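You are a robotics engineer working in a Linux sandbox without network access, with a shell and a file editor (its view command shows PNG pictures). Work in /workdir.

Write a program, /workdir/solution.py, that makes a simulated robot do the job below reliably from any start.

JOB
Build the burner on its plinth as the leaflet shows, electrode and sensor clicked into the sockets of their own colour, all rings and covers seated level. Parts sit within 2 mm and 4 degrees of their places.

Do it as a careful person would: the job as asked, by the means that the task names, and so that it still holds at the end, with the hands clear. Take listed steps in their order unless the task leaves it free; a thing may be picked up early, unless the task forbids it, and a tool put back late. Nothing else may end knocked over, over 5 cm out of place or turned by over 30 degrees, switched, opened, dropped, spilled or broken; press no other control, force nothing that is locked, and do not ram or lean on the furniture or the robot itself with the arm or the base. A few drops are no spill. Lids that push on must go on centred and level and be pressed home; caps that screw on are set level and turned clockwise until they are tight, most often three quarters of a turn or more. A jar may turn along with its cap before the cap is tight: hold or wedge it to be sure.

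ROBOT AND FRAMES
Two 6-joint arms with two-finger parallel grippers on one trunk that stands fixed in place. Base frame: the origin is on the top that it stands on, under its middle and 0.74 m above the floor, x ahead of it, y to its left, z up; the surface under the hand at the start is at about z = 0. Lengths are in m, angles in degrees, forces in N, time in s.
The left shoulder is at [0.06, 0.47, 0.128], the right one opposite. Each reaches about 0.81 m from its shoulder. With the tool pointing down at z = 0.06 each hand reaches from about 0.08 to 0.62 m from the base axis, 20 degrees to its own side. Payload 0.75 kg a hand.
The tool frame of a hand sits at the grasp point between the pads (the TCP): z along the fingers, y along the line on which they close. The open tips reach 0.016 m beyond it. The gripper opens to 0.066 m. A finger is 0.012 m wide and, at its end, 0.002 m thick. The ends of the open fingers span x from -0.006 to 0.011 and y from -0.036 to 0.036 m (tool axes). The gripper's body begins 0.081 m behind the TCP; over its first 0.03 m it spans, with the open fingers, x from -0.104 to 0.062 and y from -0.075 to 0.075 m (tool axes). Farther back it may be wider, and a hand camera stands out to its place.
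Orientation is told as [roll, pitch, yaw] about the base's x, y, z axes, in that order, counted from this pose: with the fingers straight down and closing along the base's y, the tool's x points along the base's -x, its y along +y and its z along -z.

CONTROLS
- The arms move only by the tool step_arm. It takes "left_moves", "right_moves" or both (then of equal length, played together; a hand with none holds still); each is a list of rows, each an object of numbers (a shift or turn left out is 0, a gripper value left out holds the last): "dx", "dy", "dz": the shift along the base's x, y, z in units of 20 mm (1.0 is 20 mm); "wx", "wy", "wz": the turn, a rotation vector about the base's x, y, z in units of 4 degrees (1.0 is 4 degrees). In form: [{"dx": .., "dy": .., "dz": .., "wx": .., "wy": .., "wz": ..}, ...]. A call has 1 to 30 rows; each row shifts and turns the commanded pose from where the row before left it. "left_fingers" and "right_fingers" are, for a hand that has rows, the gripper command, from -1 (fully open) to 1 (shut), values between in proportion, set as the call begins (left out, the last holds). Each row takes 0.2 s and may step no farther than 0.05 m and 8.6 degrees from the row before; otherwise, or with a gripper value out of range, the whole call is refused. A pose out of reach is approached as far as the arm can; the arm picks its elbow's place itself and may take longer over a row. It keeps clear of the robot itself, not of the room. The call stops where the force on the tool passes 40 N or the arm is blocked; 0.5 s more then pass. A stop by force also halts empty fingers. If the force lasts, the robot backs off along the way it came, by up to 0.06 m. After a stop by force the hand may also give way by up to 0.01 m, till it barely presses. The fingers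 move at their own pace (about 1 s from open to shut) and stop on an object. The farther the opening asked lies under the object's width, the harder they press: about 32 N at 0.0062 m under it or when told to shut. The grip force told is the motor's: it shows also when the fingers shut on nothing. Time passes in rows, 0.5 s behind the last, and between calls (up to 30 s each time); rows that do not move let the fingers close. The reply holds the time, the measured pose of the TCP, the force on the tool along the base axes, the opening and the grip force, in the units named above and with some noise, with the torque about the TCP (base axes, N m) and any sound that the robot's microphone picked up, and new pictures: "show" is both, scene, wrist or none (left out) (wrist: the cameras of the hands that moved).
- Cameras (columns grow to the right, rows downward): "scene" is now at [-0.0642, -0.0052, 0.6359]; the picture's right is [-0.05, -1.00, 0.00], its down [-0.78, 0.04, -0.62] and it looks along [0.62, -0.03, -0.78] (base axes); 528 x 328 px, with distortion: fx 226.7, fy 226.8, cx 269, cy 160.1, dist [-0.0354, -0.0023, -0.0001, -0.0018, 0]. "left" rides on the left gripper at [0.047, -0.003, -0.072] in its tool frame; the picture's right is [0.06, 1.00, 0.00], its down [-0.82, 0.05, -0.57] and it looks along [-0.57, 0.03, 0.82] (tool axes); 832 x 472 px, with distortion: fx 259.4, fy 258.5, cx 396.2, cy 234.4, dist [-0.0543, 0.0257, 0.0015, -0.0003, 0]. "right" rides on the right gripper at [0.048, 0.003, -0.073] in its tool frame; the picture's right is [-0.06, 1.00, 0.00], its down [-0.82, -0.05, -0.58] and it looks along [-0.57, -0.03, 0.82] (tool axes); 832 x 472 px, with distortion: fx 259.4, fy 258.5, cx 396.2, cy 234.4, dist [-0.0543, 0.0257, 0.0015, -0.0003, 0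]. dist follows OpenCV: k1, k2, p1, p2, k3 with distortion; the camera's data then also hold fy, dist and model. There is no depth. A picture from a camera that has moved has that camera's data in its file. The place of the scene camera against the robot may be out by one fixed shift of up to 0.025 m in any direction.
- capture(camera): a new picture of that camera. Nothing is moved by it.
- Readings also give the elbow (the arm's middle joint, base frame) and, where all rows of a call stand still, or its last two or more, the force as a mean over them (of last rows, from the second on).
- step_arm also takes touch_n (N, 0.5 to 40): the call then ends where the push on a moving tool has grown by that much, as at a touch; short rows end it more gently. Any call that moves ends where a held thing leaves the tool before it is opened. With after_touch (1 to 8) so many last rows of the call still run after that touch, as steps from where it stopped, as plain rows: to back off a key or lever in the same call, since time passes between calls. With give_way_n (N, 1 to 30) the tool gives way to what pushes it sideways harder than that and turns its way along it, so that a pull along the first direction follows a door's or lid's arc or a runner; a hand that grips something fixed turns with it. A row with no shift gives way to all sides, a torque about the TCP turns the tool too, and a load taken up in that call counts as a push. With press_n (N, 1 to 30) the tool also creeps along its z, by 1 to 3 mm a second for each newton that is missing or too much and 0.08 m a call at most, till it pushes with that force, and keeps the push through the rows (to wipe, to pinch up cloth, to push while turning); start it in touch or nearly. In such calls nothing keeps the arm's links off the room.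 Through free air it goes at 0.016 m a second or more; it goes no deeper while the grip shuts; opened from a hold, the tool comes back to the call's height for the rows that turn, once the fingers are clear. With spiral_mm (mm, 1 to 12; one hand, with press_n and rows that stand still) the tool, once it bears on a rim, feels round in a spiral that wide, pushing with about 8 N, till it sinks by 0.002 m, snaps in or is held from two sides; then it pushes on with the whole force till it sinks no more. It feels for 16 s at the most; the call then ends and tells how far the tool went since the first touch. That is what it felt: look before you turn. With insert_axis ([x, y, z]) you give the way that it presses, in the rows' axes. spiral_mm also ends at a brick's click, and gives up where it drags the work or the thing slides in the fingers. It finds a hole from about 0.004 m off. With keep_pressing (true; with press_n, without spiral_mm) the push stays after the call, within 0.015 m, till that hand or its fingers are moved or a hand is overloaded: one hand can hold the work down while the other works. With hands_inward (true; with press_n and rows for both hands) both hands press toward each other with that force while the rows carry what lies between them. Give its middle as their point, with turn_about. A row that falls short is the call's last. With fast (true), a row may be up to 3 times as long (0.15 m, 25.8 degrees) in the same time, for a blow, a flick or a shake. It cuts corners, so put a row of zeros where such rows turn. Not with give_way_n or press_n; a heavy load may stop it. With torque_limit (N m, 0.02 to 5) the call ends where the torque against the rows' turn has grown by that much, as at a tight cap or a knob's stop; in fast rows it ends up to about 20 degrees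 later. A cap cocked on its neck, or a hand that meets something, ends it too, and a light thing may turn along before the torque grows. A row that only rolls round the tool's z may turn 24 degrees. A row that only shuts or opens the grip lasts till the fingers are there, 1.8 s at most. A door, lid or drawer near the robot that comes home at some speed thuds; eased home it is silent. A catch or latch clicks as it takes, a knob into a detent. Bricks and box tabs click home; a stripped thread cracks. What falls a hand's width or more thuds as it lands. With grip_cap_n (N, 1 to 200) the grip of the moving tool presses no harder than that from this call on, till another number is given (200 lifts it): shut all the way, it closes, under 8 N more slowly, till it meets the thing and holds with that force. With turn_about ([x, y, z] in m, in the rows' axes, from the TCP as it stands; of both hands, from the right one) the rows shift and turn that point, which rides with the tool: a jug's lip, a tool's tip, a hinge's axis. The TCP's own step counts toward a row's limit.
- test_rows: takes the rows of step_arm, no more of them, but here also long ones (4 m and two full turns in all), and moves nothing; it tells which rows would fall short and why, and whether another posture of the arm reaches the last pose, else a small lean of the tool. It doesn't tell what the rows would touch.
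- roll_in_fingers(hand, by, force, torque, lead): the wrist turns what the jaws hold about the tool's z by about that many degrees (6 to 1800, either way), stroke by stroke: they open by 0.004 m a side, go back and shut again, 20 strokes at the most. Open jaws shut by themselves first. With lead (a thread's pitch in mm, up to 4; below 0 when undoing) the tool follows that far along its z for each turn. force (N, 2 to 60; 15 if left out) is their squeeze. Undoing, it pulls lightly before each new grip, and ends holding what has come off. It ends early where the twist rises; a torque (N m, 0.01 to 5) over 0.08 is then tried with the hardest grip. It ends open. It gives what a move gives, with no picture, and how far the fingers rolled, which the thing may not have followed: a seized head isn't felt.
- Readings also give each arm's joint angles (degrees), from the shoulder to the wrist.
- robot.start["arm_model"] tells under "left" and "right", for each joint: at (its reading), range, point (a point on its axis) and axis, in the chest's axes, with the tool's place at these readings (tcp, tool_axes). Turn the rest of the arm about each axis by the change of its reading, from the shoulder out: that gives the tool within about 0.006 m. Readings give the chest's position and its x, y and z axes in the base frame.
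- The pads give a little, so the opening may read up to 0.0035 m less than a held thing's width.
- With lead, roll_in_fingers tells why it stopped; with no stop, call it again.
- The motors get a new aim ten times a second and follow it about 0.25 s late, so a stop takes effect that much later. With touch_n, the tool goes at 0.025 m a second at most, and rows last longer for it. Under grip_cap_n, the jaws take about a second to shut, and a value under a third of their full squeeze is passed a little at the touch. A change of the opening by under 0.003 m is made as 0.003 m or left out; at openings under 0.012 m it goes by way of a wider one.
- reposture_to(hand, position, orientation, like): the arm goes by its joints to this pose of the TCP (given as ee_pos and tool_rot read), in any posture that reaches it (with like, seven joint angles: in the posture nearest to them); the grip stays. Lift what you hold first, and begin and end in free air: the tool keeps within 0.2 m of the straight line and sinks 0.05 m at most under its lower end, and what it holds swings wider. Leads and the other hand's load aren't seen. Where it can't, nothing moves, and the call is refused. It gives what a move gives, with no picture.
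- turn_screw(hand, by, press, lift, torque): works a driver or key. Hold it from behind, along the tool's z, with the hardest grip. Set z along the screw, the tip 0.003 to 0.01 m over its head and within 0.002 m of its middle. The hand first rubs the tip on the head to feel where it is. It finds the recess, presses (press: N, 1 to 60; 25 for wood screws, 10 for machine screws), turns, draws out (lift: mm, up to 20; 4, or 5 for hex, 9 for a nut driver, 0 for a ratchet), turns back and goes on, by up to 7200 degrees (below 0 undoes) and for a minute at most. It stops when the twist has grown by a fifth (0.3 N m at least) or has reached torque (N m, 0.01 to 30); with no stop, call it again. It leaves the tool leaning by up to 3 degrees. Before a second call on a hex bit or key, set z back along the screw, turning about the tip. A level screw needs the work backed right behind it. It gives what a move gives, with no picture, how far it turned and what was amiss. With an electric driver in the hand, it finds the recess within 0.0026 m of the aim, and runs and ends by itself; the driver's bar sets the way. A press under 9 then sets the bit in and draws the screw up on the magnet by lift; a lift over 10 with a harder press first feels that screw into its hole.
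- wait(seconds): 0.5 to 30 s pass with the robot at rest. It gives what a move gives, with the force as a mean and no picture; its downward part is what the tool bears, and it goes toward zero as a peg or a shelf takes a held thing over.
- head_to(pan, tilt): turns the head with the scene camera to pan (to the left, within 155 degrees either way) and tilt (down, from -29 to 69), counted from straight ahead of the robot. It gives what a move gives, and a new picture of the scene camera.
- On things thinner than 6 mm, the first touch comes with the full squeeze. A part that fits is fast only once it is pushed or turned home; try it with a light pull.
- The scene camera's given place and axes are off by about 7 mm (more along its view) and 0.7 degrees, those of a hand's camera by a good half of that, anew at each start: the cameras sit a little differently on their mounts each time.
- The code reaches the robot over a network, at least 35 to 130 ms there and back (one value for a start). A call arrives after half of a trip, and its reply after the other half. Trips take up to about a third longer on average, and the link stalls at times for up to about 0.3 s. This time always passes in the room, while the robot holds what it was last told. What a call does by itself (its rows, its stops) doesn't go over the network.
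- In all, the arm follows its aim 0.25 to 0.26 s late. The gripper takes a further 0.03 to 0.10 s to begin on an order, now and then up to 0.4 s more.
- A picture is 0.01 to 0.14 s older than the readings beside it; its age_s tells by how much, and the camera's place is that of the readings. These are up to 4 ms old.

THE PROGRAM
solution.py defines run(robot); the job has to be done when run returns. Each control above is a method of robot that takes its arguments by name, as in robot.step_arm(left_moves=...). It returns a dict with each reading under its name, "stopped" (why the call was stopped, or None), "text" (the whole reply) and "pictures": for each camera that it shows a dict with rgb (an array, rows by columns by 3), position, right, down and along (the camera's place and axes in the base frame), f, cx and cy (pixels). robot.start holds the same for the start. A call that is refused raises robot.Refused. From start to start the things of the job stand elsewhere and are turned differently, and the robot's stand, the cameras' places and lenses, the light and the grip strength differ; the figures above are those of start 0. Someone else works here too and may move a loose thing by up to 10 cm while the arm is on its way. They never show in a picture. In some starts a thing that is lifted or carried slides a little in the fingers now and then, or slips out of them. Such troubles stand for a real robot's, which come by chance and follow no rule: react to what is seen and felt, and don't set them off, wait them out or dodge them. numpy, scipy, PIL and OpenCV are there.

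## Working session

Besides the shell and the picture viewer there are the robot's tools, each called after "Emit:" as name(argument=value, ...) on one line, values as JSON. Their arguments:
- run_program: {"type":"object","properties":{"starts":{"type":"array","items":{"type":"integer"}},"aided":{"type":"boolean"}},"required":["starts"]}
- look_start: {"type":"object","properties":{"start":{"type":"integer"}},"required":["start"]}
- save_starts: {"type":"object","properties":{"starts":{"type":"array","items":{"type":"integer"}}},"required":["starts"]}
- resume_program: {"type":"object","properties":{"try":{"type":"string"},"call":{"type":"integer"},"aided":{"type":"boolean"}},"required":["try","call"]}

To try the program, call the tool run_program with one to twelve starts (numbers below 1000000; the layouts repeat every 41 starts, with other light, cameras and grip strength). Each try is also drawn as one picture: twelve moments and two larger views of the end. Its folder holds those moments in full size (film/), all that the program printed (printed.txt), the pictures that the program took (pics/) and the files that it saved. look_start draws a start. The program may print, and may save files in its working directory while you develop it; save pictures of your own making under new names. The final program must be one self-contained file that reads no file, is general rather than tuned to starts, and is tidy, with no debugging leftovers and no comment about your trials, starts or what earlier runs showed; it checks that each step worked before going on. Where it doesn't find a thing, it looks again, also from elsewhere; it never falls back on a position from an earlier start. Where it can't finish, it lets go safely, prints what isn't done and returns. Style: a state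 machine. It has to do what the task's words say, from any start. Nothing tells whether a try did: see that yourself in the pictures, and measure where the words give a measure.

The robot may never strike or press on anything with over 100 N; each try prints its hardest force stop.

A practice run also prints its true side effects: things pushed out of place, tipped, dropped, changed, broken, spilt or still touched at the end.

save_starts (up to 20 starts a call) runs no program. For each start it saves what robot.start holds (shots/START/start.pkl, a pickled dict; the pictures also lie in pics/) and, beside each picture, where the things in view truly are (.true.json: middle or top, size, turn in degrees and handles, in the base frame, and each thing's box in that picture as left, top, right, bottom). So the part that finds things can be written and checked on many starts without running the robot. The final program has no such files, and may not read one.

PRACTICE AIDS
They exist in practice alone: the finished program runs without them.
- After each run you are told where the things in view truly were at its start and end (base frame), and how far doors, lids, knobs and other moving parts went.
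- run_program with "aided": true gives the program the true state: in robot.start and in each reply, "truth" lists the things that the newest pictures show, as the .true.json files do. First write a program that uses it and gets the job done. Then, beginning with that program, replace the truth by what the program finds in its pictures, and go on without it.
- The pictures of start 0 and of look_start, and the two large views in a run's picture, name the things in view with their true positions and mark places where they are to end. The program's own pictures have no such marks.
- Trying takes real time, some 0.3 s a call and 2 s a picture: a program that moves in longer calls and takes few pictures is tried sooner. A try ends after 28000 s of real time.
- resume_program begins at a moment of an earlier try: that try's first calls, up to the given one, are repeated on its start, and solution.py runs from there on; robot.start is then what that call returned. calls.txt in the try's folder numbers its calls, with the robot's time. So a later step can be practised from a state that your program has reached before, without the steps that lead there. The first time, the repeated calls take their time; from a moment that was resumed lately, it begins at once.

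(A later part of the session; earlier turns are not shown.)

```bash
cd /workdir && cat src/b_shape.py src/c_parts.py src/d_view.py
```

```text
# ---------------------------------------------------------------- shapes

class Shape:
    """Turned bodies and straight edges, given in mm in a thing's own frame (z up from its foot).

    A body is ((x, y), corners): the place of its axis and the (radius, height) corners of its section.
    """

    def __init__(self, bodies=(), lines=()):
        self.bodies, self.lines = list(bodies), list(lines)
        points, tangents, faces = [], [], []
        for axis, corners in bodies:
            for (radius, height), following in zip(corners, corners[1:]):
                faces.append((*axis, radius, height, *following))
            for radius, height in set(corners):
                if radius > 0:
                    angle = np.linspace(0, 2 * np.pi, 14 + int(1.4 * radius), endpoint=False)
                    outward = np.c_[np.cos(angle), np.sin(angle), 0 * angle]
                    points.append(outward * radius + (*axis, height))
                    tangents.append(np.cross(UP, outward))
        for start, end in np.array(lines, float):
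            count = max(6, int(np.linalg.norm(end - start) / 4))
            points.append(start + np.outer((np.arange(count) + 0.5) / count, end - start))
            tangents.append(np.tile(unit(end - start), (count, 1)))
        self.points = np.vstack(points) * MM
        self.tangents = np.vstack(tangents)
        self.faces = np.array(faces, float).reshape(-1, 6) * MM
        self.height = self.points[:, 2].max()
        self.radius = np.hypot(*self.points[:, :2].T).max()

    def joined(self, other, place):
        """This shape with another one standing on it at that place (mm)."""
        bodies = [(np.add(axis, place[:2]), [(radius, height + place[2]) for radius, height in corners])
                  for axis, corners in other.bodies]
        return Shape(self.bodies + bodies, self.lines + [np.add(line, place) for line in other.lines])

    def skin(self):
        """Points about a millimetre apart all over the turned faces."""
        found = []
        for x, y, r0, z0, r1, z1 in self.faces:
            for share in np.linspace(0, 1, 3 + int(np.hypot(r1 - r0, z1 - z0) / MM))[1:-1]:
                radius, height = r0 + share * (r1 - r0), z0 + share * (z1 - z0)
                angle = np.linspace(0, 2 * np.pi, 4 + int(6 * radius / MM), endpoint=False)
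                found.append(np.c_[x + radius * np.cos(angle), y + radius * np.sin(angle), height + 0 * angle])
        return np.vstack(found)

    def flanks(self, eye):
        """Points along the contours of the outer walls, as seen from the eye."""
        found = [np.zeros((0, 3))]
        for x, y, radius, low, upper_radius, high in self.faces:
            distance = np.hypot(eye[0] - x, eye[1] - y)
            if radius == upper_radius and high - low > 4 * MM and distance > 1.2 * radius:
                heights = np.arange(low + MM, high - MM / 2, 1.5 * MM)
                for side in (-1, 1):
                    angle = np.arctan2(eye[1] - y, eye[0] - x) + side * np.arccos(radius / distance)
                    found.append(np.outer(heights, UP) + (x + radius * np.cos(angle), y + radius * np.sin(angle), 0))
        return np.vstack(found)

    def hides(self, points, eye):
        """Which of the points lie behind one of the faces, as seen from the eye."""
        way = unit(eye - points)
        x, y, r0, z0, r1, z1 = self.faces.T
        px, py, pz = points[:, :1] - x, points[:, 1:2] - y, points[:, 2:] - z0
        wx, wy, wz = way[:, :1], way[:, 1:2], way[:, 2:] + 1e-9
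        rise = np.where(z1 == z0, 1e-6, z1 - z0)
        slope = (r1 - r0) / rise
        radius, growth = r0 + slope * pz, slope * wz
        a = wx * wx + wy * wy - growth * growth
        b = px * wx + py * wy - radius * growth
        square = b * b - a * (px * px + py * py - radius * radius)
        hidden = np.zeros(len(points), bool)
        for sign in (-1, 1):
            distance = (sign * np.sqrt(np.abs(square)) - b) / a
            share = (pz + distance * wz) / rise
            hidden |= ((square > 0) & (distance > 0.5 * MM) & (share >= 0) & (share <= 1)).any(1)
        return hidden

    def outline(self, eye):
        """The edge points that can be seen from the eye, with their tangents."""
        flanks = self.flanks(eye)
        points = np.vstack([self.points, flanks])
        tangents = np.vstack([self.tangents, np.tile(UP, (len(flanks), 1))])
        shown = ~self.hides(points, eye)
        return points[shown], tangents[shown]


def rectangle(half_x, half_y, height):
    corners = [(half_x * a, half_y * b, height) for a, b in ((1, 1), (-1, 1), (-1, -1), (1, -1))]
    return list(zip(corners, corners[1:] + corners[:1]))


# ---------------------------------------------------------------- the burner and the fingers

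SOCKETS = ((-32.55, 0), (0, 32.55))

PLINTH_RINGS = [((0, 0), [(58.8, 31), (58.8, 45), (51.5, 45), (50.1, 43.45), (50.1, 32)]),
                ((0, 0), [(17.8, 32), (17.8, 45), (12.35, 45), (11.2, 43.6), (11.2, 32)])]
PLINTH_SOCKETS = [(socket, [(7.45, 32), (7.45, 42.45), (2.75, 42.45), (0, 42.3)]) for socket in SOCKETS]
PLINTH = Shape(PLINTH_RINGS + PLINTH_SOCKETS, rectangle(92, 92, 30.8))
PLINTH_PLAIN = Shape(PLINTH_RINGS, rectangle(92, 92, 30.8))
PLINTH_AFAR = Shape(PLINTH_RINGS, rectangle(92, 92, 30.8) + rectangle(100, 100, 27))
PLINTH_KEYS = Shape(PLINTH_SOCKETS)
PLINTH_BLOCK = Shape(lines=rectangle(101, 101, 32))
BOARD = Shape(lines=rectangle(153, 143, 12))
HOLDER = Shape(lines=rectangle(50, 12.5, 23))
HOLDER_PLACES = ((30, 0, 13), (-30, 0, 13))
HOLDER_TOP = Shape([(place[:2], [(0, 22.5), (12.5, 22.5)]) for place in HOLDER_PLACES])

PIN = Shape([((0, 0), [(0, 0), (2.2, 0), (2.2, 10), (5.1, 10), (5.1, 32.7), (3, 37.9), (1.3, 37.9), (1.3, 45), (0, 45)])])
TUBE = Shape([((0, 0), [(9.4, 0), (10.85, 0), (10.85, 10.5), (13.5, 10.5), (13.5, 31.6), (12.1, 34), (9.4, 34), (9.4, 0)])])
BRASS_RING = Shape([((0, 0), [(48.2, 1.3), (49.5, 0), (60, 0), (60, 12.6), (59, 14), (49.5, 14), (48.2, 12.7), (48.2, 1.3)])])
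BLACK_RING = Shape([((0, 0), [(42.75, 0), (46.4, 0), (46.4, 6), (62.5, 6), (62.5, 10), (60.15, 12.6), (42.75, 13), (42.75, 0)])])
CROWN = Shape([((0, 0), [(14.3, 0), (22, 0), (22, 17.5), (21.4, 19), (15.4, 19), (14.3, 17.5), (14.3, 0)])])
COVER = Shape([((0, 0), [(0, 0), (13.1, 0), (13.1, 6.15), (24.5, 6.15), (24.5, 11.5), (23.35, 14.3), (0, 15)])])

HEAD_RIM = ((0, 0), [(43.3, 0), (50, 0), (50, 6), (60, 6), (60, 16), (47, 16), (47, 20.9), (45.9, 22), (43.3, 22), (43.3, 0)])
HEAD_HUB = ((0, 0), [(14.2, 7), (20.6, 7), (20.6, 16.2), (15.25, 16.2), (14.2, 14.5), (14.2, 7)])
HEAD_EYELETS = [(socket, [(5.6, 8.9), (11.6, 8.9), (11.6, 14.9), (7.1, 14.9), (5.6, 13.25), (5.6, 8.9)]) for socket in SOCKETS]
HEAD_SPOKES = [[turn(UP * angle * DEG) @ (radius, side, 14.5) for radius in (22, 41)]
               for angle in (15, 135, 255, 315) for side in (-2.7, 2.7)]
HEAD = Shape([HEAD_RIM, HEAD_HUB] + HEAD_EYELETS, HEAD_SPOKES)
HEAD_ROUND = Shape([HEAD_RIM, HEAD_HUB])
HEAD_KEYS = Shape(HEAD_EYELETS, HEAD_SPOKES)

FINGER = np.array([(15.8, 17.6, -20.0), (8.6, 2.1, 16.0), (8.6, 0.2, 16.0), (-1.3, 0.2, 16.0), (-23.4, 6.3, -45.2)])
WIDEST = 0.066


def finger_corners(opening):
    """For both fingers the corners (mm, tool frame) of the contour that the hand's camera sees."""
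    return [(FINGER + (0, opening / MM / 2, 0)) * (1, side, 1) for side in (1, -1)]


def finger_shape(opening):
    return Shape(lines=[(corners[i], corners[i + 1]) for corners in finger_corners(opening) for i in (0, 2, 3)])


def hand_points(opening):
    """Points (tool frame) all round both fingers, and on the front of the gripper's body."""
    fingers = []
    for back in (0, 3, 6, 10, 15, 21, 28, 36, 48, 62):
        left, right = -1.3 - 0.37 * back, 8.6 + 0.2 * back
        for x in np.linspace(left, right, 4 + back // 8):
            for y in np.linspace(0.2 + 0.09 * back, 2.1 + 0.43 * back, 2 + back // 12):
                fingers += [(x, side * (opening / MM / 2 + y), 16 - back) for side in (1, -1)]
    body = itertools.product(np.linspace(-104, 62, 7), np.linspace(-75, 75, 7), [-76])
    return np.array(fingers) * MM, np.array(list(body) + [(65, 0, -62)]) * MM

# ---------------------------------------------------------------- pictures

class View:
    """A picture, its lens and the camera's frame (x right, y down, z ahead)."""

    def __init__(self, picture):
        self.image = cv2.GaussianBlur(np.asarray(picture['rgb'], np.float32), (0, 0), 0.5)
        self.focus = np.array([picture['f'], picture.get('fy', picture['f'])])
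        self.middle = np.array([picture['cx'], picture['cy']])
        self.distortion = picture.get('dist', [0.0] * 5)
        self.frame = pose(picture['position'], squared_up([picture[name] for name in ('right', 'down', 'along')]))
        self.grain = float(np.median(np.linalg.norm(np.diff(self.image[::4], axis=1), axis=2)))
        self.brightness = float(np.median(self.image[::4, ::4].mean(2)))
        self.hiders = []
        self.mask([])

    def mask(self, polygons):
        """Leave these polygons and the picture's border out of all searching."""
        self.open = np.pad(np.ones(np.array(self.image.shape[:2]) - 8, np.uint8), 4)
        for polygon in polygons:
            cv2.fillPoly(self.open, [np.int32(polygon)], 0)
            cv2.polylines(self.open, [np.int32(polygon)], True, 0, 9)
        self._slants = None

    def behind(self, *hiders):
        """This picture with things (shape, frame) that hide what lies behind them."""
        view = copy.copy(self)
        view.hiders = list(hiders)
        return view

    def seen_from(self, frame):
        """This picture with its camera told in that frame."""
        view = copy.copy(self)
        view.frame = inverse(frame) @ self.frame
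        return view

    def pixels(self, points):
        """Pixels of points in the base frame; points outside the lens's cone come out far off the picture."""
        local = (points - self.frame[:3, 3]) @ self.frame[:3, :3]
        depth = np.maximum(local[..., 2], 1e-3)
        x, y = local[..., 0] / depth, local[..., 1] / depth
        k1, k2, p1, p2, k3 = self.distortion
        r2 = x * x + y * y
        scale = 1 + r2 * (k1 + r2 * (k2 + r2 * k3))
        plane = np.stack([x * scale + 2 * p1 * x * y + p2 * (r2 + 2 * x * x),
                          y * scale + 2 * p2 * x * y + p1 * (r2 + 2 * y * y)], -1)
        return np.where((r2 < 4)[..., None], plane * self.focus + self.middle, -1e3)

    def edge_pixels(self, points, tangents):
        """Pixels of edge points, the edges' normals in the picture, and how long a metre of edge looks."""
        pixels = self.pixels(points)
        along = (self.pixels(points + 1e-4 * tangents) - pixels) / 1e-4
        return pixels, unit(along)[..., ::-1] * (1, -1), np.linalg.norm(along, axis=-1)

    def shows(self, pixels):
        columns = np.clip(np.round(pixels[..., 0]), 0, self.open.shape[1] - 1).astype(int)
        rows = np.clip(np.round(pixels[..., 1]), 0, self.open.shape[0] - 1).astype(int)
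        return self.open[rows, columns] > 0

    def unhidden(self, points, hiders):
        """Which points in the base frame this picture shows, with these things in the way."""
        shown = self.shows(self.pixels(points))
        for hider, place in hiders:
            shown &= ~hider.hides(carry(inverse(place), points), carry(inverse(place), self.frame[:3, 3]))
        return shown

    def outline(self, shape, frame):
        """The shape's edge points and tangents that this picture shows, in the shape's frame."""
        points, tangents = shape.outline(carry(inverse(frame), self.frame[:3, 3]))
        shown = self.unhidden(carry(frame, points), self.hiders)
        return points[shown], tangents[shown]

    def colours(self, shape, frame):
        """The picture's colours at points of the shape's skin that it shows."""
        points = carry(frame, shape.skin[np.linspace(0, len(shape.skin) - 1, 400).astype(int)])
        pixels = self.pixels(points[self.unhidden(points, self.hiders + [(shape, frame)])])
        return sample(self.image, pixels[None])[0] if len(pixels) else np.zeros((0, 3))

    def slants(self):
        """For each pixel the doubled angle of its edge as a vector, of length 0 (no edge) to 1 (a clear one)."""
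        if self._slants is None:
            self._slants = edge_slants(self.image, self.grain) * self.open[..., None]
        return self._slants

    def nearest_edges(self, pixels, normals, reach):
        """How far along each normal the nearest edge lies (px), and how clear it is (0 to 1)."""
        steps = np.arange(-reach - 1, reach + 1.01, 0.25)
        tangents = normals[:, ::-1] * (-1, 1)
        across = pixels[:, None] + normals[:, None] * steps[:, None]
        profile = sum(sample(self.image, across + k * tangents[:, None], cv2.INTER_CUBIC)
                      for k in (-1.5, -0.5, 0.5, 1.5)) / 4
        slope = np.linalg.norm(profile[:, 4:] - profile[:, :-4], axis=2)
        before, here, after = slope[:, :-2], slope[:, 1:-1], slope[:, 2:]
        steps = steps[3:-3]
        peaks = np.where((here > after) & (here >= before), np.maximum(here - 1.2 * self.grain - 0.5, 0), 0)
        best = np.arange(len(pixels)), np.argmax(np.sqrt(peaks) * np.exp(-0.5 * (steps / reach) ** 2), axis=1)
        bend = before[best] - 2 * here[best] + after[best] - 1e-9
        offsets = steps[best[1]] + 0.25 * np.clip(0.5 * (before[best] - after[best]) / bend, -1, 1)
        return offsets, peaks[best] / (peaks[best] + 4)


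def sample(image, pixels, method=cv2.INTER_LINEAR):
    return cv2.remap(image, pixels.astype(np.float32), None, method, borderMode=cv2.BORDER_CONSTANT)


def edge_slants(image, grain):
    smooth = cv2.GaussianBlur(image, (0, 0), 0.8)
    gx, gy = cv2.Sobel(smooth, cv2.CV_32F, 1, 0) / 8, cv2.Sobel(smooth, cv2.CV_32F, 0, 1) / 8
    xx, yy, xy = (gx * gx).sum(2), (gy * gy).sum(2), (gx * gy).sum(2)
    return np.dstack([xx - yy, 2 * xy]) / (xx + yy + (2 + grain) ** 2)[..., None]


# ---------------------------------------------------------------- fitting shapes to pictures

# How far (px) the rounds of a fit look for edges.
WIDE, CLOSE, FINE = (8, 7, 6, 5, 4, 3, 2, 1.5), (4, 3, 2, 2, 1.5, 1.5), (2, 1.5, 1.5)


class Sighting:
    """Where a shape was found, how well that is known, and how much of its outline was met by edges."""

    def __init__(self, frame, certainty, match, count):
        self.frame, self.certainty, self.match, self.count = frame, certainty, match, count


def edge_equations(shape, frame, view, reach):
    """For each outline point: its motion across its edge per step of the frame, the way to go, and a weight."""
    points, tangents = view.outline(shape, frame)
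    if not len(points):
        return np.zeros((0, 6)), np.zeros(0), np.zeros(0)
    points = carry(frame, points)
    pixels, normals, _ = view.edge_pixels(points, tangents @ frame[:3, :3].T)
    offsets, weights = view.nearest_edges(pixels, normals, reach)
    by_shift = np.stack([((view.pixels(points + 1e-5 * axis) - pixels) * normals).sum(1) / 1e-5
                         for axis in np.eye(3)], 1)
    return np.hstack([by_shift, np.cross(points - frame[:3, 3], by_shift)]), offsets, weights


def fit(shape, guess, views, spread, reaches=CLOSE):
    """Draw the shape's outline onto the pictures' edges; spread is the guess's doubt along and about x, y, z."""
    frame, prior = guess, np.diag(np.asarray(spread, float) ** -2.0)
    for reach in reaches:
        rows, offsets, weights = (np.concatenate(column) for column in
                                  zip(*[edge_equations(shape, frame, view, reach) for view in views]))
        step = np.zeros(6)
        for width in (1.0, 0.6, 0.4, 0.3, 0.25):
            trust = weights / (1 + ((offsets - rows @ step) / (width * reach)) ** 2)
            certainty = (rows * trust[:, None]).T @ rows
            step = np.linalg.solve(certainty + prior, rows.T @ (trust * offsets) + prior @ gap(guess, frame))
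        frame = nudged(frame, step)
    met = weights * np.exp(-((offsets - rows @ step) / 0.7) ** 2)
    ways = unit(rows[:, :3])
    met_by_way = eigh((ways * met[:, None]).T @ ways, ways.T @ ways + 1e-3 * np.eye(3), eigvals_only=True)
    return Sighting(frame, certainty, np.prod(np.abs(met_by_way)) ** (1 / 3), len(met))


def edge_scores(shape, frames, views, most_points=120):
    """For each of many frames that are much alike, how well the shape's outline runs along edges there."""
    scores, count = np.zeros(len(frames)), 10
    for view in views:
        points, tangents = view.outline(shape, frames[len(frames) // 2])
        if len(points):
            some = np.linspace(0, len(points) - 1, min(most_points, len(points))).astype(int)
            axes = frames[:, :3, :3].transpose(0, 2, 1)
            pixels, normals, _ = view.edge_pixels(points[some] @ axes + frames[:, None, :3, 3], tangents[some] @ axes)
            slants = sample(view.slants(), pixels)
            nx, ny = normals[..., 0], normals[..., 1]
            scores += (slants[..., 0] * (nx * nx - ny * ny) + slants[..., 1] * 2 * nx * ny).sum(1)
            count += len(some)
    return scores / count


def best_fit(shape, frames, views, spread, keep=3, reaches=CLOSE):
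    """The best of the fits that start from the likeliest frames."""
    likeliest = frames[np.argsort(-edge_scores(shape, frames, views))[:keep]]
    return max((fit(shape, frame, views, spread, reaches) for frame in likeliest), key=lambda sighting: sighting.match)


def grid(width, step, third=0.0, third_step=1.0):
    """Vectors on a grid that reaches out by width in x and y, and by third in z."""
    lines = [np.arange(-round(w / s), round(w / s) + 1) * s for w, s in ((width, step), (width, step), (third, third_step))]
    return np.array(list(itertools.product(*lines)))


def around(frame, shifts=((0, 0, 0),), turns=((0, 0, 0),), height=0.0):
    """The frame, turned in each way about its point at that height, and shifted in each way."""
    axes = Rotation.from_rotvec(np.array(turns, float)).as_matrix() @ frame[:3, :3]
    frames = np.tile(np.eye(4), (len(axes), len(shifts), 1, 1))
    frames[..., :3, :3] = axes[:, None]
    frames[..., :3, 3] = (carry(frame, UP * height) - axes[:, :, 2] * height)[:, None] + shifts
    return frames.reshape(-1, 4, 4)


# ---------------------------------------------------------------- the table seen from above

class Chart:
    """A grid over the part of the table that the arms work on; rows run along x, columns along y."""

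    def __init__(self, step):
        self.step, self.corner = step, np.array([0.04, -0.72])
        self.places = self.corner + step * np.moveaxis(np.mgrid[:int(0.62 / step), :int(1.38 / step)], 0, -1)

    def cells(self, points):
        cells = np.round((points[..., :2] - self.corner) / self.step).astype(int)
        return tuple(np.moveaxis(np.clip(cells, 0, np.array(self.places.shape[:2]) - 1), -1, 0))

    def laid(self, view, height):
        """The picture as laid onto the level plane at that height, and where it shows that plane."""
        pixels = view.pixels(np.dstack([self.places, np.full(self.places.shape[:2], height)]))
        return sample(view.image, pixels), view.shows(pixels)

    def spots(self, shape, frames, views, keep, region=True):
        """The likeliest poses of a shape that stands like one of the frames, but anywhere in the region."""
        layers = functools.cache(lambda level: self.edges(views, level * 4 * MM))
        scores = np.array([self.votes(shape, frame, layers) for frame in frames])
        best = scores.max(0)
        peaks = np.argwhere(region & (best == cv2.dilate(best, np.ones((15, 15)))))
        peaks = peaks[np.argsort(-best[tuple(peaks.T)])[:keep]]
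        return [shifted(frames[scores[:, row, column].argmax()], (*self.places[row, column], 0)) for row, column in peaks]

    def votes(self, shape, frame, layers):
        """For each cell, how well the outline of the shape, shifted there, runs along edges."""
        points, tangents = shape.outline(carry(inverse(frame), UP * 0.4))
        points, tangents = carry(frame, points), tangents @ frame[:3, :3].T
        levels = np.round(points[:, 2] / (4 * MM)).astype(int)
        size = int(np.abs(points[:, :2]).max() / self.step) + 1
        cells = np.round(points[:, :2] / self.step).astype(int) + size
        doubled = 2 * np.arctan2(tangents[:, 1], tangents[:, 0])
        weights = np.c_[np.cos(doubled), -np.sin(doubled), np.ones(len(doubled))]
        votes = np.zeros((3,) + self.places.shape[:2], np.float32)
        for level in set(levels):
            kernel = np.zeros((2 * size + 1, 2 * size + 1, 3), np.float32)
            np.add.at(kernel, tuple(cells[levels == level].T), weights[levels == level])
            for k in range(3):
                votes[k] += cv2.filter2D(layers(level)[k], -1, kernel[..., k], borderType=cv2.BORDER_CONSTANT)
        return (votes[0] + votes[1]) / (votes[2] + 0.4 * len(points))

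    def edges(self, views, height):
        """The sums over the pictures of both parts of their edges' slants at that height, and of their cover."""
        total = np.zeros((3,) + self.places.shape[:2], np.float32)
        for view in views:
            image, shown = self.laid(view, height)
            shown = cv2.erode(np.uint8(shown), np.ones((3, 3)))
            total += np.moveaxis(np.dstack([edge_slants(image, view.grain), shown]), -1, 0) * shown
        return total
```

```bash
cd /workdir && cat src/f_bench.py src/g_part.py
```

```text
# ---------------------------------------------------------------- finding the plinth and truing the arms on it

def find_square(views, shape, doubt):
    """The best fit of a shape with the plinth's outline anywhere on the table, up to quarter turns."""
    frames = Chart(3 * MM).spots(PLINTH_AFAR, [level_pose(0, 0, 0, yaw * DEG) for yaw in range(0, 90, 3)], views, 3)
    return max((fit(shape, frame, views, [0.01, 0.01, doubt, 100 * doubt * DEG, 100 * doubt * DEG, 3 * DEG]) for frame in frames),
               key=lambda sighting: sighting.match)


class Bench:
    """Both arms, trued on the plinth, and the plinth's frame."""

    # Stations from which a hand looks at the plinth: distance, spin, lean outward and lean sideways.
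    FAR_STATIONS = ((0.17, 20, 12, 0), (0.12, 80, 5, 0))
    NEAR_STATIONS = ((0.08, 90, 0, 18), (0.08, 10, 30, 0), (0.07, -80, 0, 0), (0.08, -20, 8, -18))

    def __init__(self, robot):
        self.robot = robot
        self.arms = [Arm(robot, 'left'), Arm(robot, 'right')]
        self.plinth = None
        self.views, self.bearings = [], {}

    def park(self, arm):
        """Lift the hand and take it to its own side, out of the way."""
        goal = hand_pose((0.24, 0.42 * arm.sign, 0.24), 0.0)
        tool = arm.tool()
        if np.linalg.norm(tool[:3, 3] - goal[:3, 3]) > 0.05:
            if tool[2, 3] < 0.12:
                arm.glide(shifted(tool, UP * (0.135 - tool[2, 3])))
            arm.swing(goal)

    def make_way(self, arm):
        self.park(next(other for other in self.arms if other is not arm))

    def station(self, arm, target, distance, spin, lean, side_lean=0):
        """A pose in easy reach whose fingers point at the target, or as near to it as the arm gets."""
        heading = arm.heading(target)
        outward = np.array([np.cos(heading), np.sin(heading), 0])
        axes = (turn(UP * heading) @ turn([side_lean * DEG, -lean * DEG, 0])
                @ turn(UP * spin * DEG * arm.sign) @ FINGERS_DOWN)
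        goals = [pose(target - distance * axes[:, 2] + outward * way * MM, axes)
                 for way in sorted(range(-200, 150, 10), key=abs)]
        return goals[int(np.argmax(arm.solve(goals)[1] > 6 * DEG))]

    def calibrate(self):
        """True both arms on the plinth, which has to stay where it is meanwhile."""
        self.views, self.bearings = [], {}
        for arm in self.arms:
            arm.offsets, arm.flange = np.zeros(6), np.eye(4)
        self.plinth = before = self.spot_plinth()
        for arm in self.arms:
            self.true_arm(arm)
        if np.linalg.norm(gap(self.spot_plinth(), before)[:2]) > 6 * MM:
            raise Trouble('the plinth was moved')
        self.views = list(self.bearings)
        self.turn_to_sockets()

    def spot_plinth(self):
        """The plinth's rough pose as the scene camera sees it, turning the head if need be."""
        for arm in self.arms:
            self.park(arm)
        for pan in (0, 20, -20):
            view = View(self.robot.head_to(pan=pan, tilt=54)['pictures']['scene'])
            seen = find_square([view], PLINTH_AFAR, 0.01)
            trace('scene', round(seen.match, 2), seen.frame[:3, 3], yaw_of(seen.frame) / DEG)
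            if seen.match > 0.3:
                return level_pose(*seen.frame[:2, 3], 0, yaw_of(seen.frame))
        raise Trouble('the plinth was not found')

    def true_arm(self, arm):
        """Look at the plinth from several sides to learn where this hand and its camera really are."""
        self.make_way(arm)
        for stations, doubt in ((self.FAR_STATIONS, 0.06), (self.NEAR_STATIONS, 0.025)):
            for station in stations:
                goal = self.station(arm, carry(self.plinth, (0, 0, 0.045)), *station)
                if arm.allows(goal):
                    arm.swing(goal)
                    self.views.append(arm.look())
            own = [view for view in self.views if view.arm is arm]
            self.find_mount(arm, own)
            for view in own:
                if view not in self.bearings:
                    self.take_bearing(view, doubt)
            misfit = self.adjust()
        if misfit > 1 * MM or sum(view in self.bearings for view in own) < 4:
            raise Trouble(f'the {arm.side} arm could not be trued on the plinth')

    def find_mount(self, arm, views):
        """The fingers show in every picture of a hand; where they do tells how its camera is mounted."""
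        for view in views:
            view.frame = arm.nominal_mount
            view.mask([])
        shape = finger_shape(views[0].opening)
        seen = best_fit(shape, around(np.eye(4), grid(14 * MM, 1.4 * MM, 18 * MM, 2 * MM)), views, [0.01] * 3 + [0.3 * DEG] * 3)
        arm.mount = inverse(seen.frame) @ arm.nominal_mount
        trace('mount', arm.side, round(seen.match, 2), fmt(gap(seen.frame, np.eye(4))))
        for view in views:
            arm.place(view)

    def take_bearing(self, view, doubt):
        """Measure the plinth's pose in one picture, searching that far round where it is expected."""
        frame, spread = self.plinth, [0.01] * 3 + [4 * DEG] * 3
        if doubt:
            shifts = grid(doubt, doubt / 16, 0.45 * doubt, 0.11 * doubt)
            frame = best_fit(PLINTH_PLAIN, around(frame, shifts), [view], spread, 4, WIDE).frame
        jolts = around(frame, grid(0, 1, 3 * MM, 1.5 * MM), grid(3 * DEG, 0.75 * DEG, 1.5 * DEG, 0.75 * DEG), 45 * MM)
        seen = best_fit(PLINTH_PLAIN, jolts, [view], spread, 3)
        trace('bearing', view.arm.side, round(seen.match, 2), seen.count, fmt(gap(seen.frame, self.plinth)))
        self.bearings.pop(view, None)
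        if seen.match > 0.3 and seen.count > 150:
            scatter = np.linalg.inv(seen.certainty + 1e-3 * np.eye(6)) + np.diag([0.1 * MM] * 3 + [0.03 * DEG] * 3) ** 2
            self.bearings[view] = (view.frame, seen.frame, np.linalg.inv(np.linalg.cholesky(scatter)))

    def adjust(self):
        """Fit joint offsets, flanges and the plinth's pose to all bearings; tells the typical misfit that is left."""
        doubts = np.array([1.5, 1, 1.5, 2.5, 2.5, 2.5] + [1.5 * MM / DEG] * 3 + [0.3] * 3) * DEG
        start = self.plinth

        def misfits(values):
            for arm, own in zip(self.arms, values[3:].reshape(2, 12) * doubts):
                arm.offsets, arm.flange = own[:6], nudged(np.eye(4), own[6:])
            self.plinth = nudged(start, np.array([values[0], values[1], 0, 0, 0, 5 * values[2]]) * 0.01)
            return [gap(camera @ inverse(view.arm.tool(view.joints) @ view.arm.mount) @ self.plinth, seen)
                    for view, (camera, seen, _) in self.bearings.items()]

        def residuals(values):
            weighted = [weight @ misfit for misfit, (_, _, weight) in zip(misfits(values), self.bearings.values())]
            return np.concatenate(weighted + [values[:3] / 4, values[3:]])

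        first = np.concatenate([np.zeros(3)] + [np.r_[arm.offsets, gap(arm.flange, np.eye(4))] / doubts for arm in self.arms])
        left = misfits(least_squares(residuals, first, loss='soft_l1', ftol=1e-4).x)
        for view in self.views:
            view.arm.place(view)
        trace('adjust', self.plinth[:2, 3], round(yaw_of(self.plinth) / DEG, 2), *[f'{np.round(a.offsets / DEG, 2)} {fmt(gap(a.flange, np.eye(4)))}' for a in self.arms], *['\n      ' + fmt(m) for m in left])
        return np.median([np.linalg.norm(misfit[:3]) for misfit in left]) if left else np.inf

    def turn_to_sockets(self):
        """Of the plinth's four quarter turns, take the one at which its sockets lie where the model has them."""
        quarters = [self.plinth @ level_pose(0, 0, 0, quarter * np.pi / 2) for quarter in range(4)]
        self.plinth = max(quarters, key=lambda frame: fit(PLINTH_KEYS, frame, self.views, [1e-4] * 6, (1.5,)).match)
        trace('quarter', yaw_of(self.plinth) / DEG, [round(fit(PLINTH_KEYS, frame, self.views, [1e-4] * 6, (1.5,)).match, 2) for frame in quarters])

    def survey(self, arm, sideways=0.0):
        """Pictures from high up that cover this arm's half of the table."""
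        self.make_way(arm)
        views = []
        for x, y, lean in ((0.22, 0.15, -10), (0.2, 0.3, -5), (0.33, 0.3, 0), (0.36, 0.3, 15)):
            goal = hand_pose((x, (y + sideways) * arm.sign, 0.26), 0.0, -lean * DEG)
            if arm.allows(goal):
                arm.swing(goal)
                views.append(arm.look())
        return views

    def look_round(self, arm, place):
        """Two close pictures of a place, from different sides."""
        self.make_way(arm)
        views = []
        for station in ((0, 8, 18), (0, 8, -18), (0, -12, 10), (0, 25, 0), (60, 0, 0), (-60, 0, 0)):
            goal = self.station(arm, place, 0.085, *station)
            if len(views) < 2 and arm.allows(goal):
                arm.swing(goal, **arm.fingers(WIDEST))
                views.append(arm.look())
        if not views:
            raise Trouble('no camera gets near it')
        return views


# ---------------------------------------------------------------- the parts

class Part:
    """A part of the burner: its looks, how it is gripped, where it goes, and where it was last seen.

    heights: of its foot on the plinth when it is home, where it has to be best centred, and when it is clear (mm).
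    walls, hold: the radii of the two faces that are gripped, and the height at which they are (mm).
    lean: the lean of the fingers that lets the hand's camera see it best (degrees).
    light, warm: the ranges of its brightness against the picture's, and of its red over its blue.
    tilts: how it may rest (degrees off upright).
    """

    def __init__(self, name, shape, heights, walls, hold, lean, light, warm, tilts):
        self.name, self.shape, self.light, self.warm, self.tilts = name, shape, light, warm, tilts
        self.round_shape = HEAD_ROUND if shape is HEAD else shape
        self.seat, self.entry, self.clear = UP * heights[0] * MM, heights[1] * MM, heights[2] * MM
        self.grip_point, self.width = np.array([0, np.mean(walls), hold]) * MM, np.ptp(walls) * MM
        self.lean = lean * DEG
        self.frame, self.placed, self.not_at = None, False, []

    def middle(self, frame=None):
        return carry(self.frame if frame is None else frame, UP * self.shape.height / 2)

    def resting(self, tilt):
        """The frames, one for each way that it may be tipped so far, in which it rests on the table's origin."""
        frames = []
        for way in np.arange(0, 360, 360 if tilt == 0 else 45 if tilt < 60 else 15) * DEG:
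            axes = turn(np.array([np.cos(way), np.sin(way), 0]) * tilt * DEG)
            frames.append(pose((*-axes[:2, 2] * self.shape.height / 2, -(self.shape.points @ axes[2]).min()), axes))
        return frames

    def examine(self, place, floors, views, width=6 * MM):
        """The pose, however it rests, that fits best with its middle near that place."""
        views = [view for view in views if view.shows(view.pixels(place))] or views
        shifts = np.vstack([grid(width, 1.5 * MM) + (place[0], place[1], floor) for floor in floors])
        guesses = []
        for tilt in self.tilts:
            for frame in self.resting(tilt):
                frames = around(frame, shifts)
                scores = edge_scores(self.round_shape, frames, views, 80)
                guesses.append((scores.max(), frames[scores.argmax()]))
        guesses.sort(key=lambda guess: -guess[0])
        frame = max((fit(self.round_shape, frame, views, [3 * MM] * 3 + [5 * DEG] * 3) for _, frame in guesses[:3]),
                    key=lambda sighting: sighting.match).frame
        if self.shape is HEAD:
            turns = around(frame, turns=np.outer(np.arange(0, 360, 2) * DEG, frame[:3, 2]))
            frame = best_fit(HEAD_KEYS, turns, views, [1e-4] * 5 + [2 * DEG]).frame
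        return self.confirm(frame, views, [MM] * 3 + [DEG] * 3, FINE)

    def confirm(self, guess, views, spread, reaches=CLOSE):
        """Fit it from a guess; the match is marked down as far as the colour there is not the part's."""
        seen = fit(self.shape, guess, views, spread, reaches)
        tint = tint_of(self.round_shape, seen.frame, views)
        misses = [max(low - value, value - high, 0) for value, (low, high) in zip(tint, (self.light, self.warm))]
        trace_tint(seen, tint)
        seen.match *= np.exp(-(misses[0] / 0.2) ** 2 - (misses[1] / 0.1) ** 2)
        return seen


def tint_of(shape, frame, views):
    """The brightness and the warmth of the colour that the pictures have on a shape."""
    colours = np.vstack([view.colours(shape, frame) / view.brightness for view in views])
    red, green, blue = np.median(colours, 0) if len(colours) else np.zeros(3)
    return (red + green + blue) / 3, (red - blue) / (red + blue + 1e-6)


def burner_parts():
    """The parts in the leaflet's order."""
    white, copper, steel = ((0.6, 2), (0.05, 0.35)), ((0.25, 1.2), (0.45, 1)), ((0.6, 2), (0.03, 0.47))
    brass, black = ((0.35, 2), (0.33, 1)), ((0, 0.7), (0.03, 0.33))
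    return [Part('spark electrode', PIN, (33, 42, 42.5), (-5.1, 5.1), 22, 25, *white, (0, 90)),
            Part('flame sensor', PIN, (33, 42, 42.5), (-5.1, 5.1), 22, 25, *copper, (0, 90)),
            Part('mixing tube', TUBE, (34.3, 44, 45), (-13.5, 13.5), 23, 20, *steel, (0, 90)),
            Part('spoked head', HEAD, (39, 61, 69), (43.3, 60), 13, 10, *steel, (0, 8)),
            Part('brass ring', BRASS_RING, (55, 58, 61), (48.2, 60), 12.5, 10, *brass, (0, 10)),
            Part('black ring', BLACK_RING, (63, 65, 69), (42.75, 62.5), 9, 10, *black, (0, 10)),
            Part('brass crown', CROWN, (55.2, 64, 68.3), (-22, 22), 12, 15, *brass, (0, 12, 22, 32)),
            Part('black cover', COVER, (68.2, 70, 74.2), (-24.5, 24.5), 9, 15, *black, (0, 12, 22, 32))]
```

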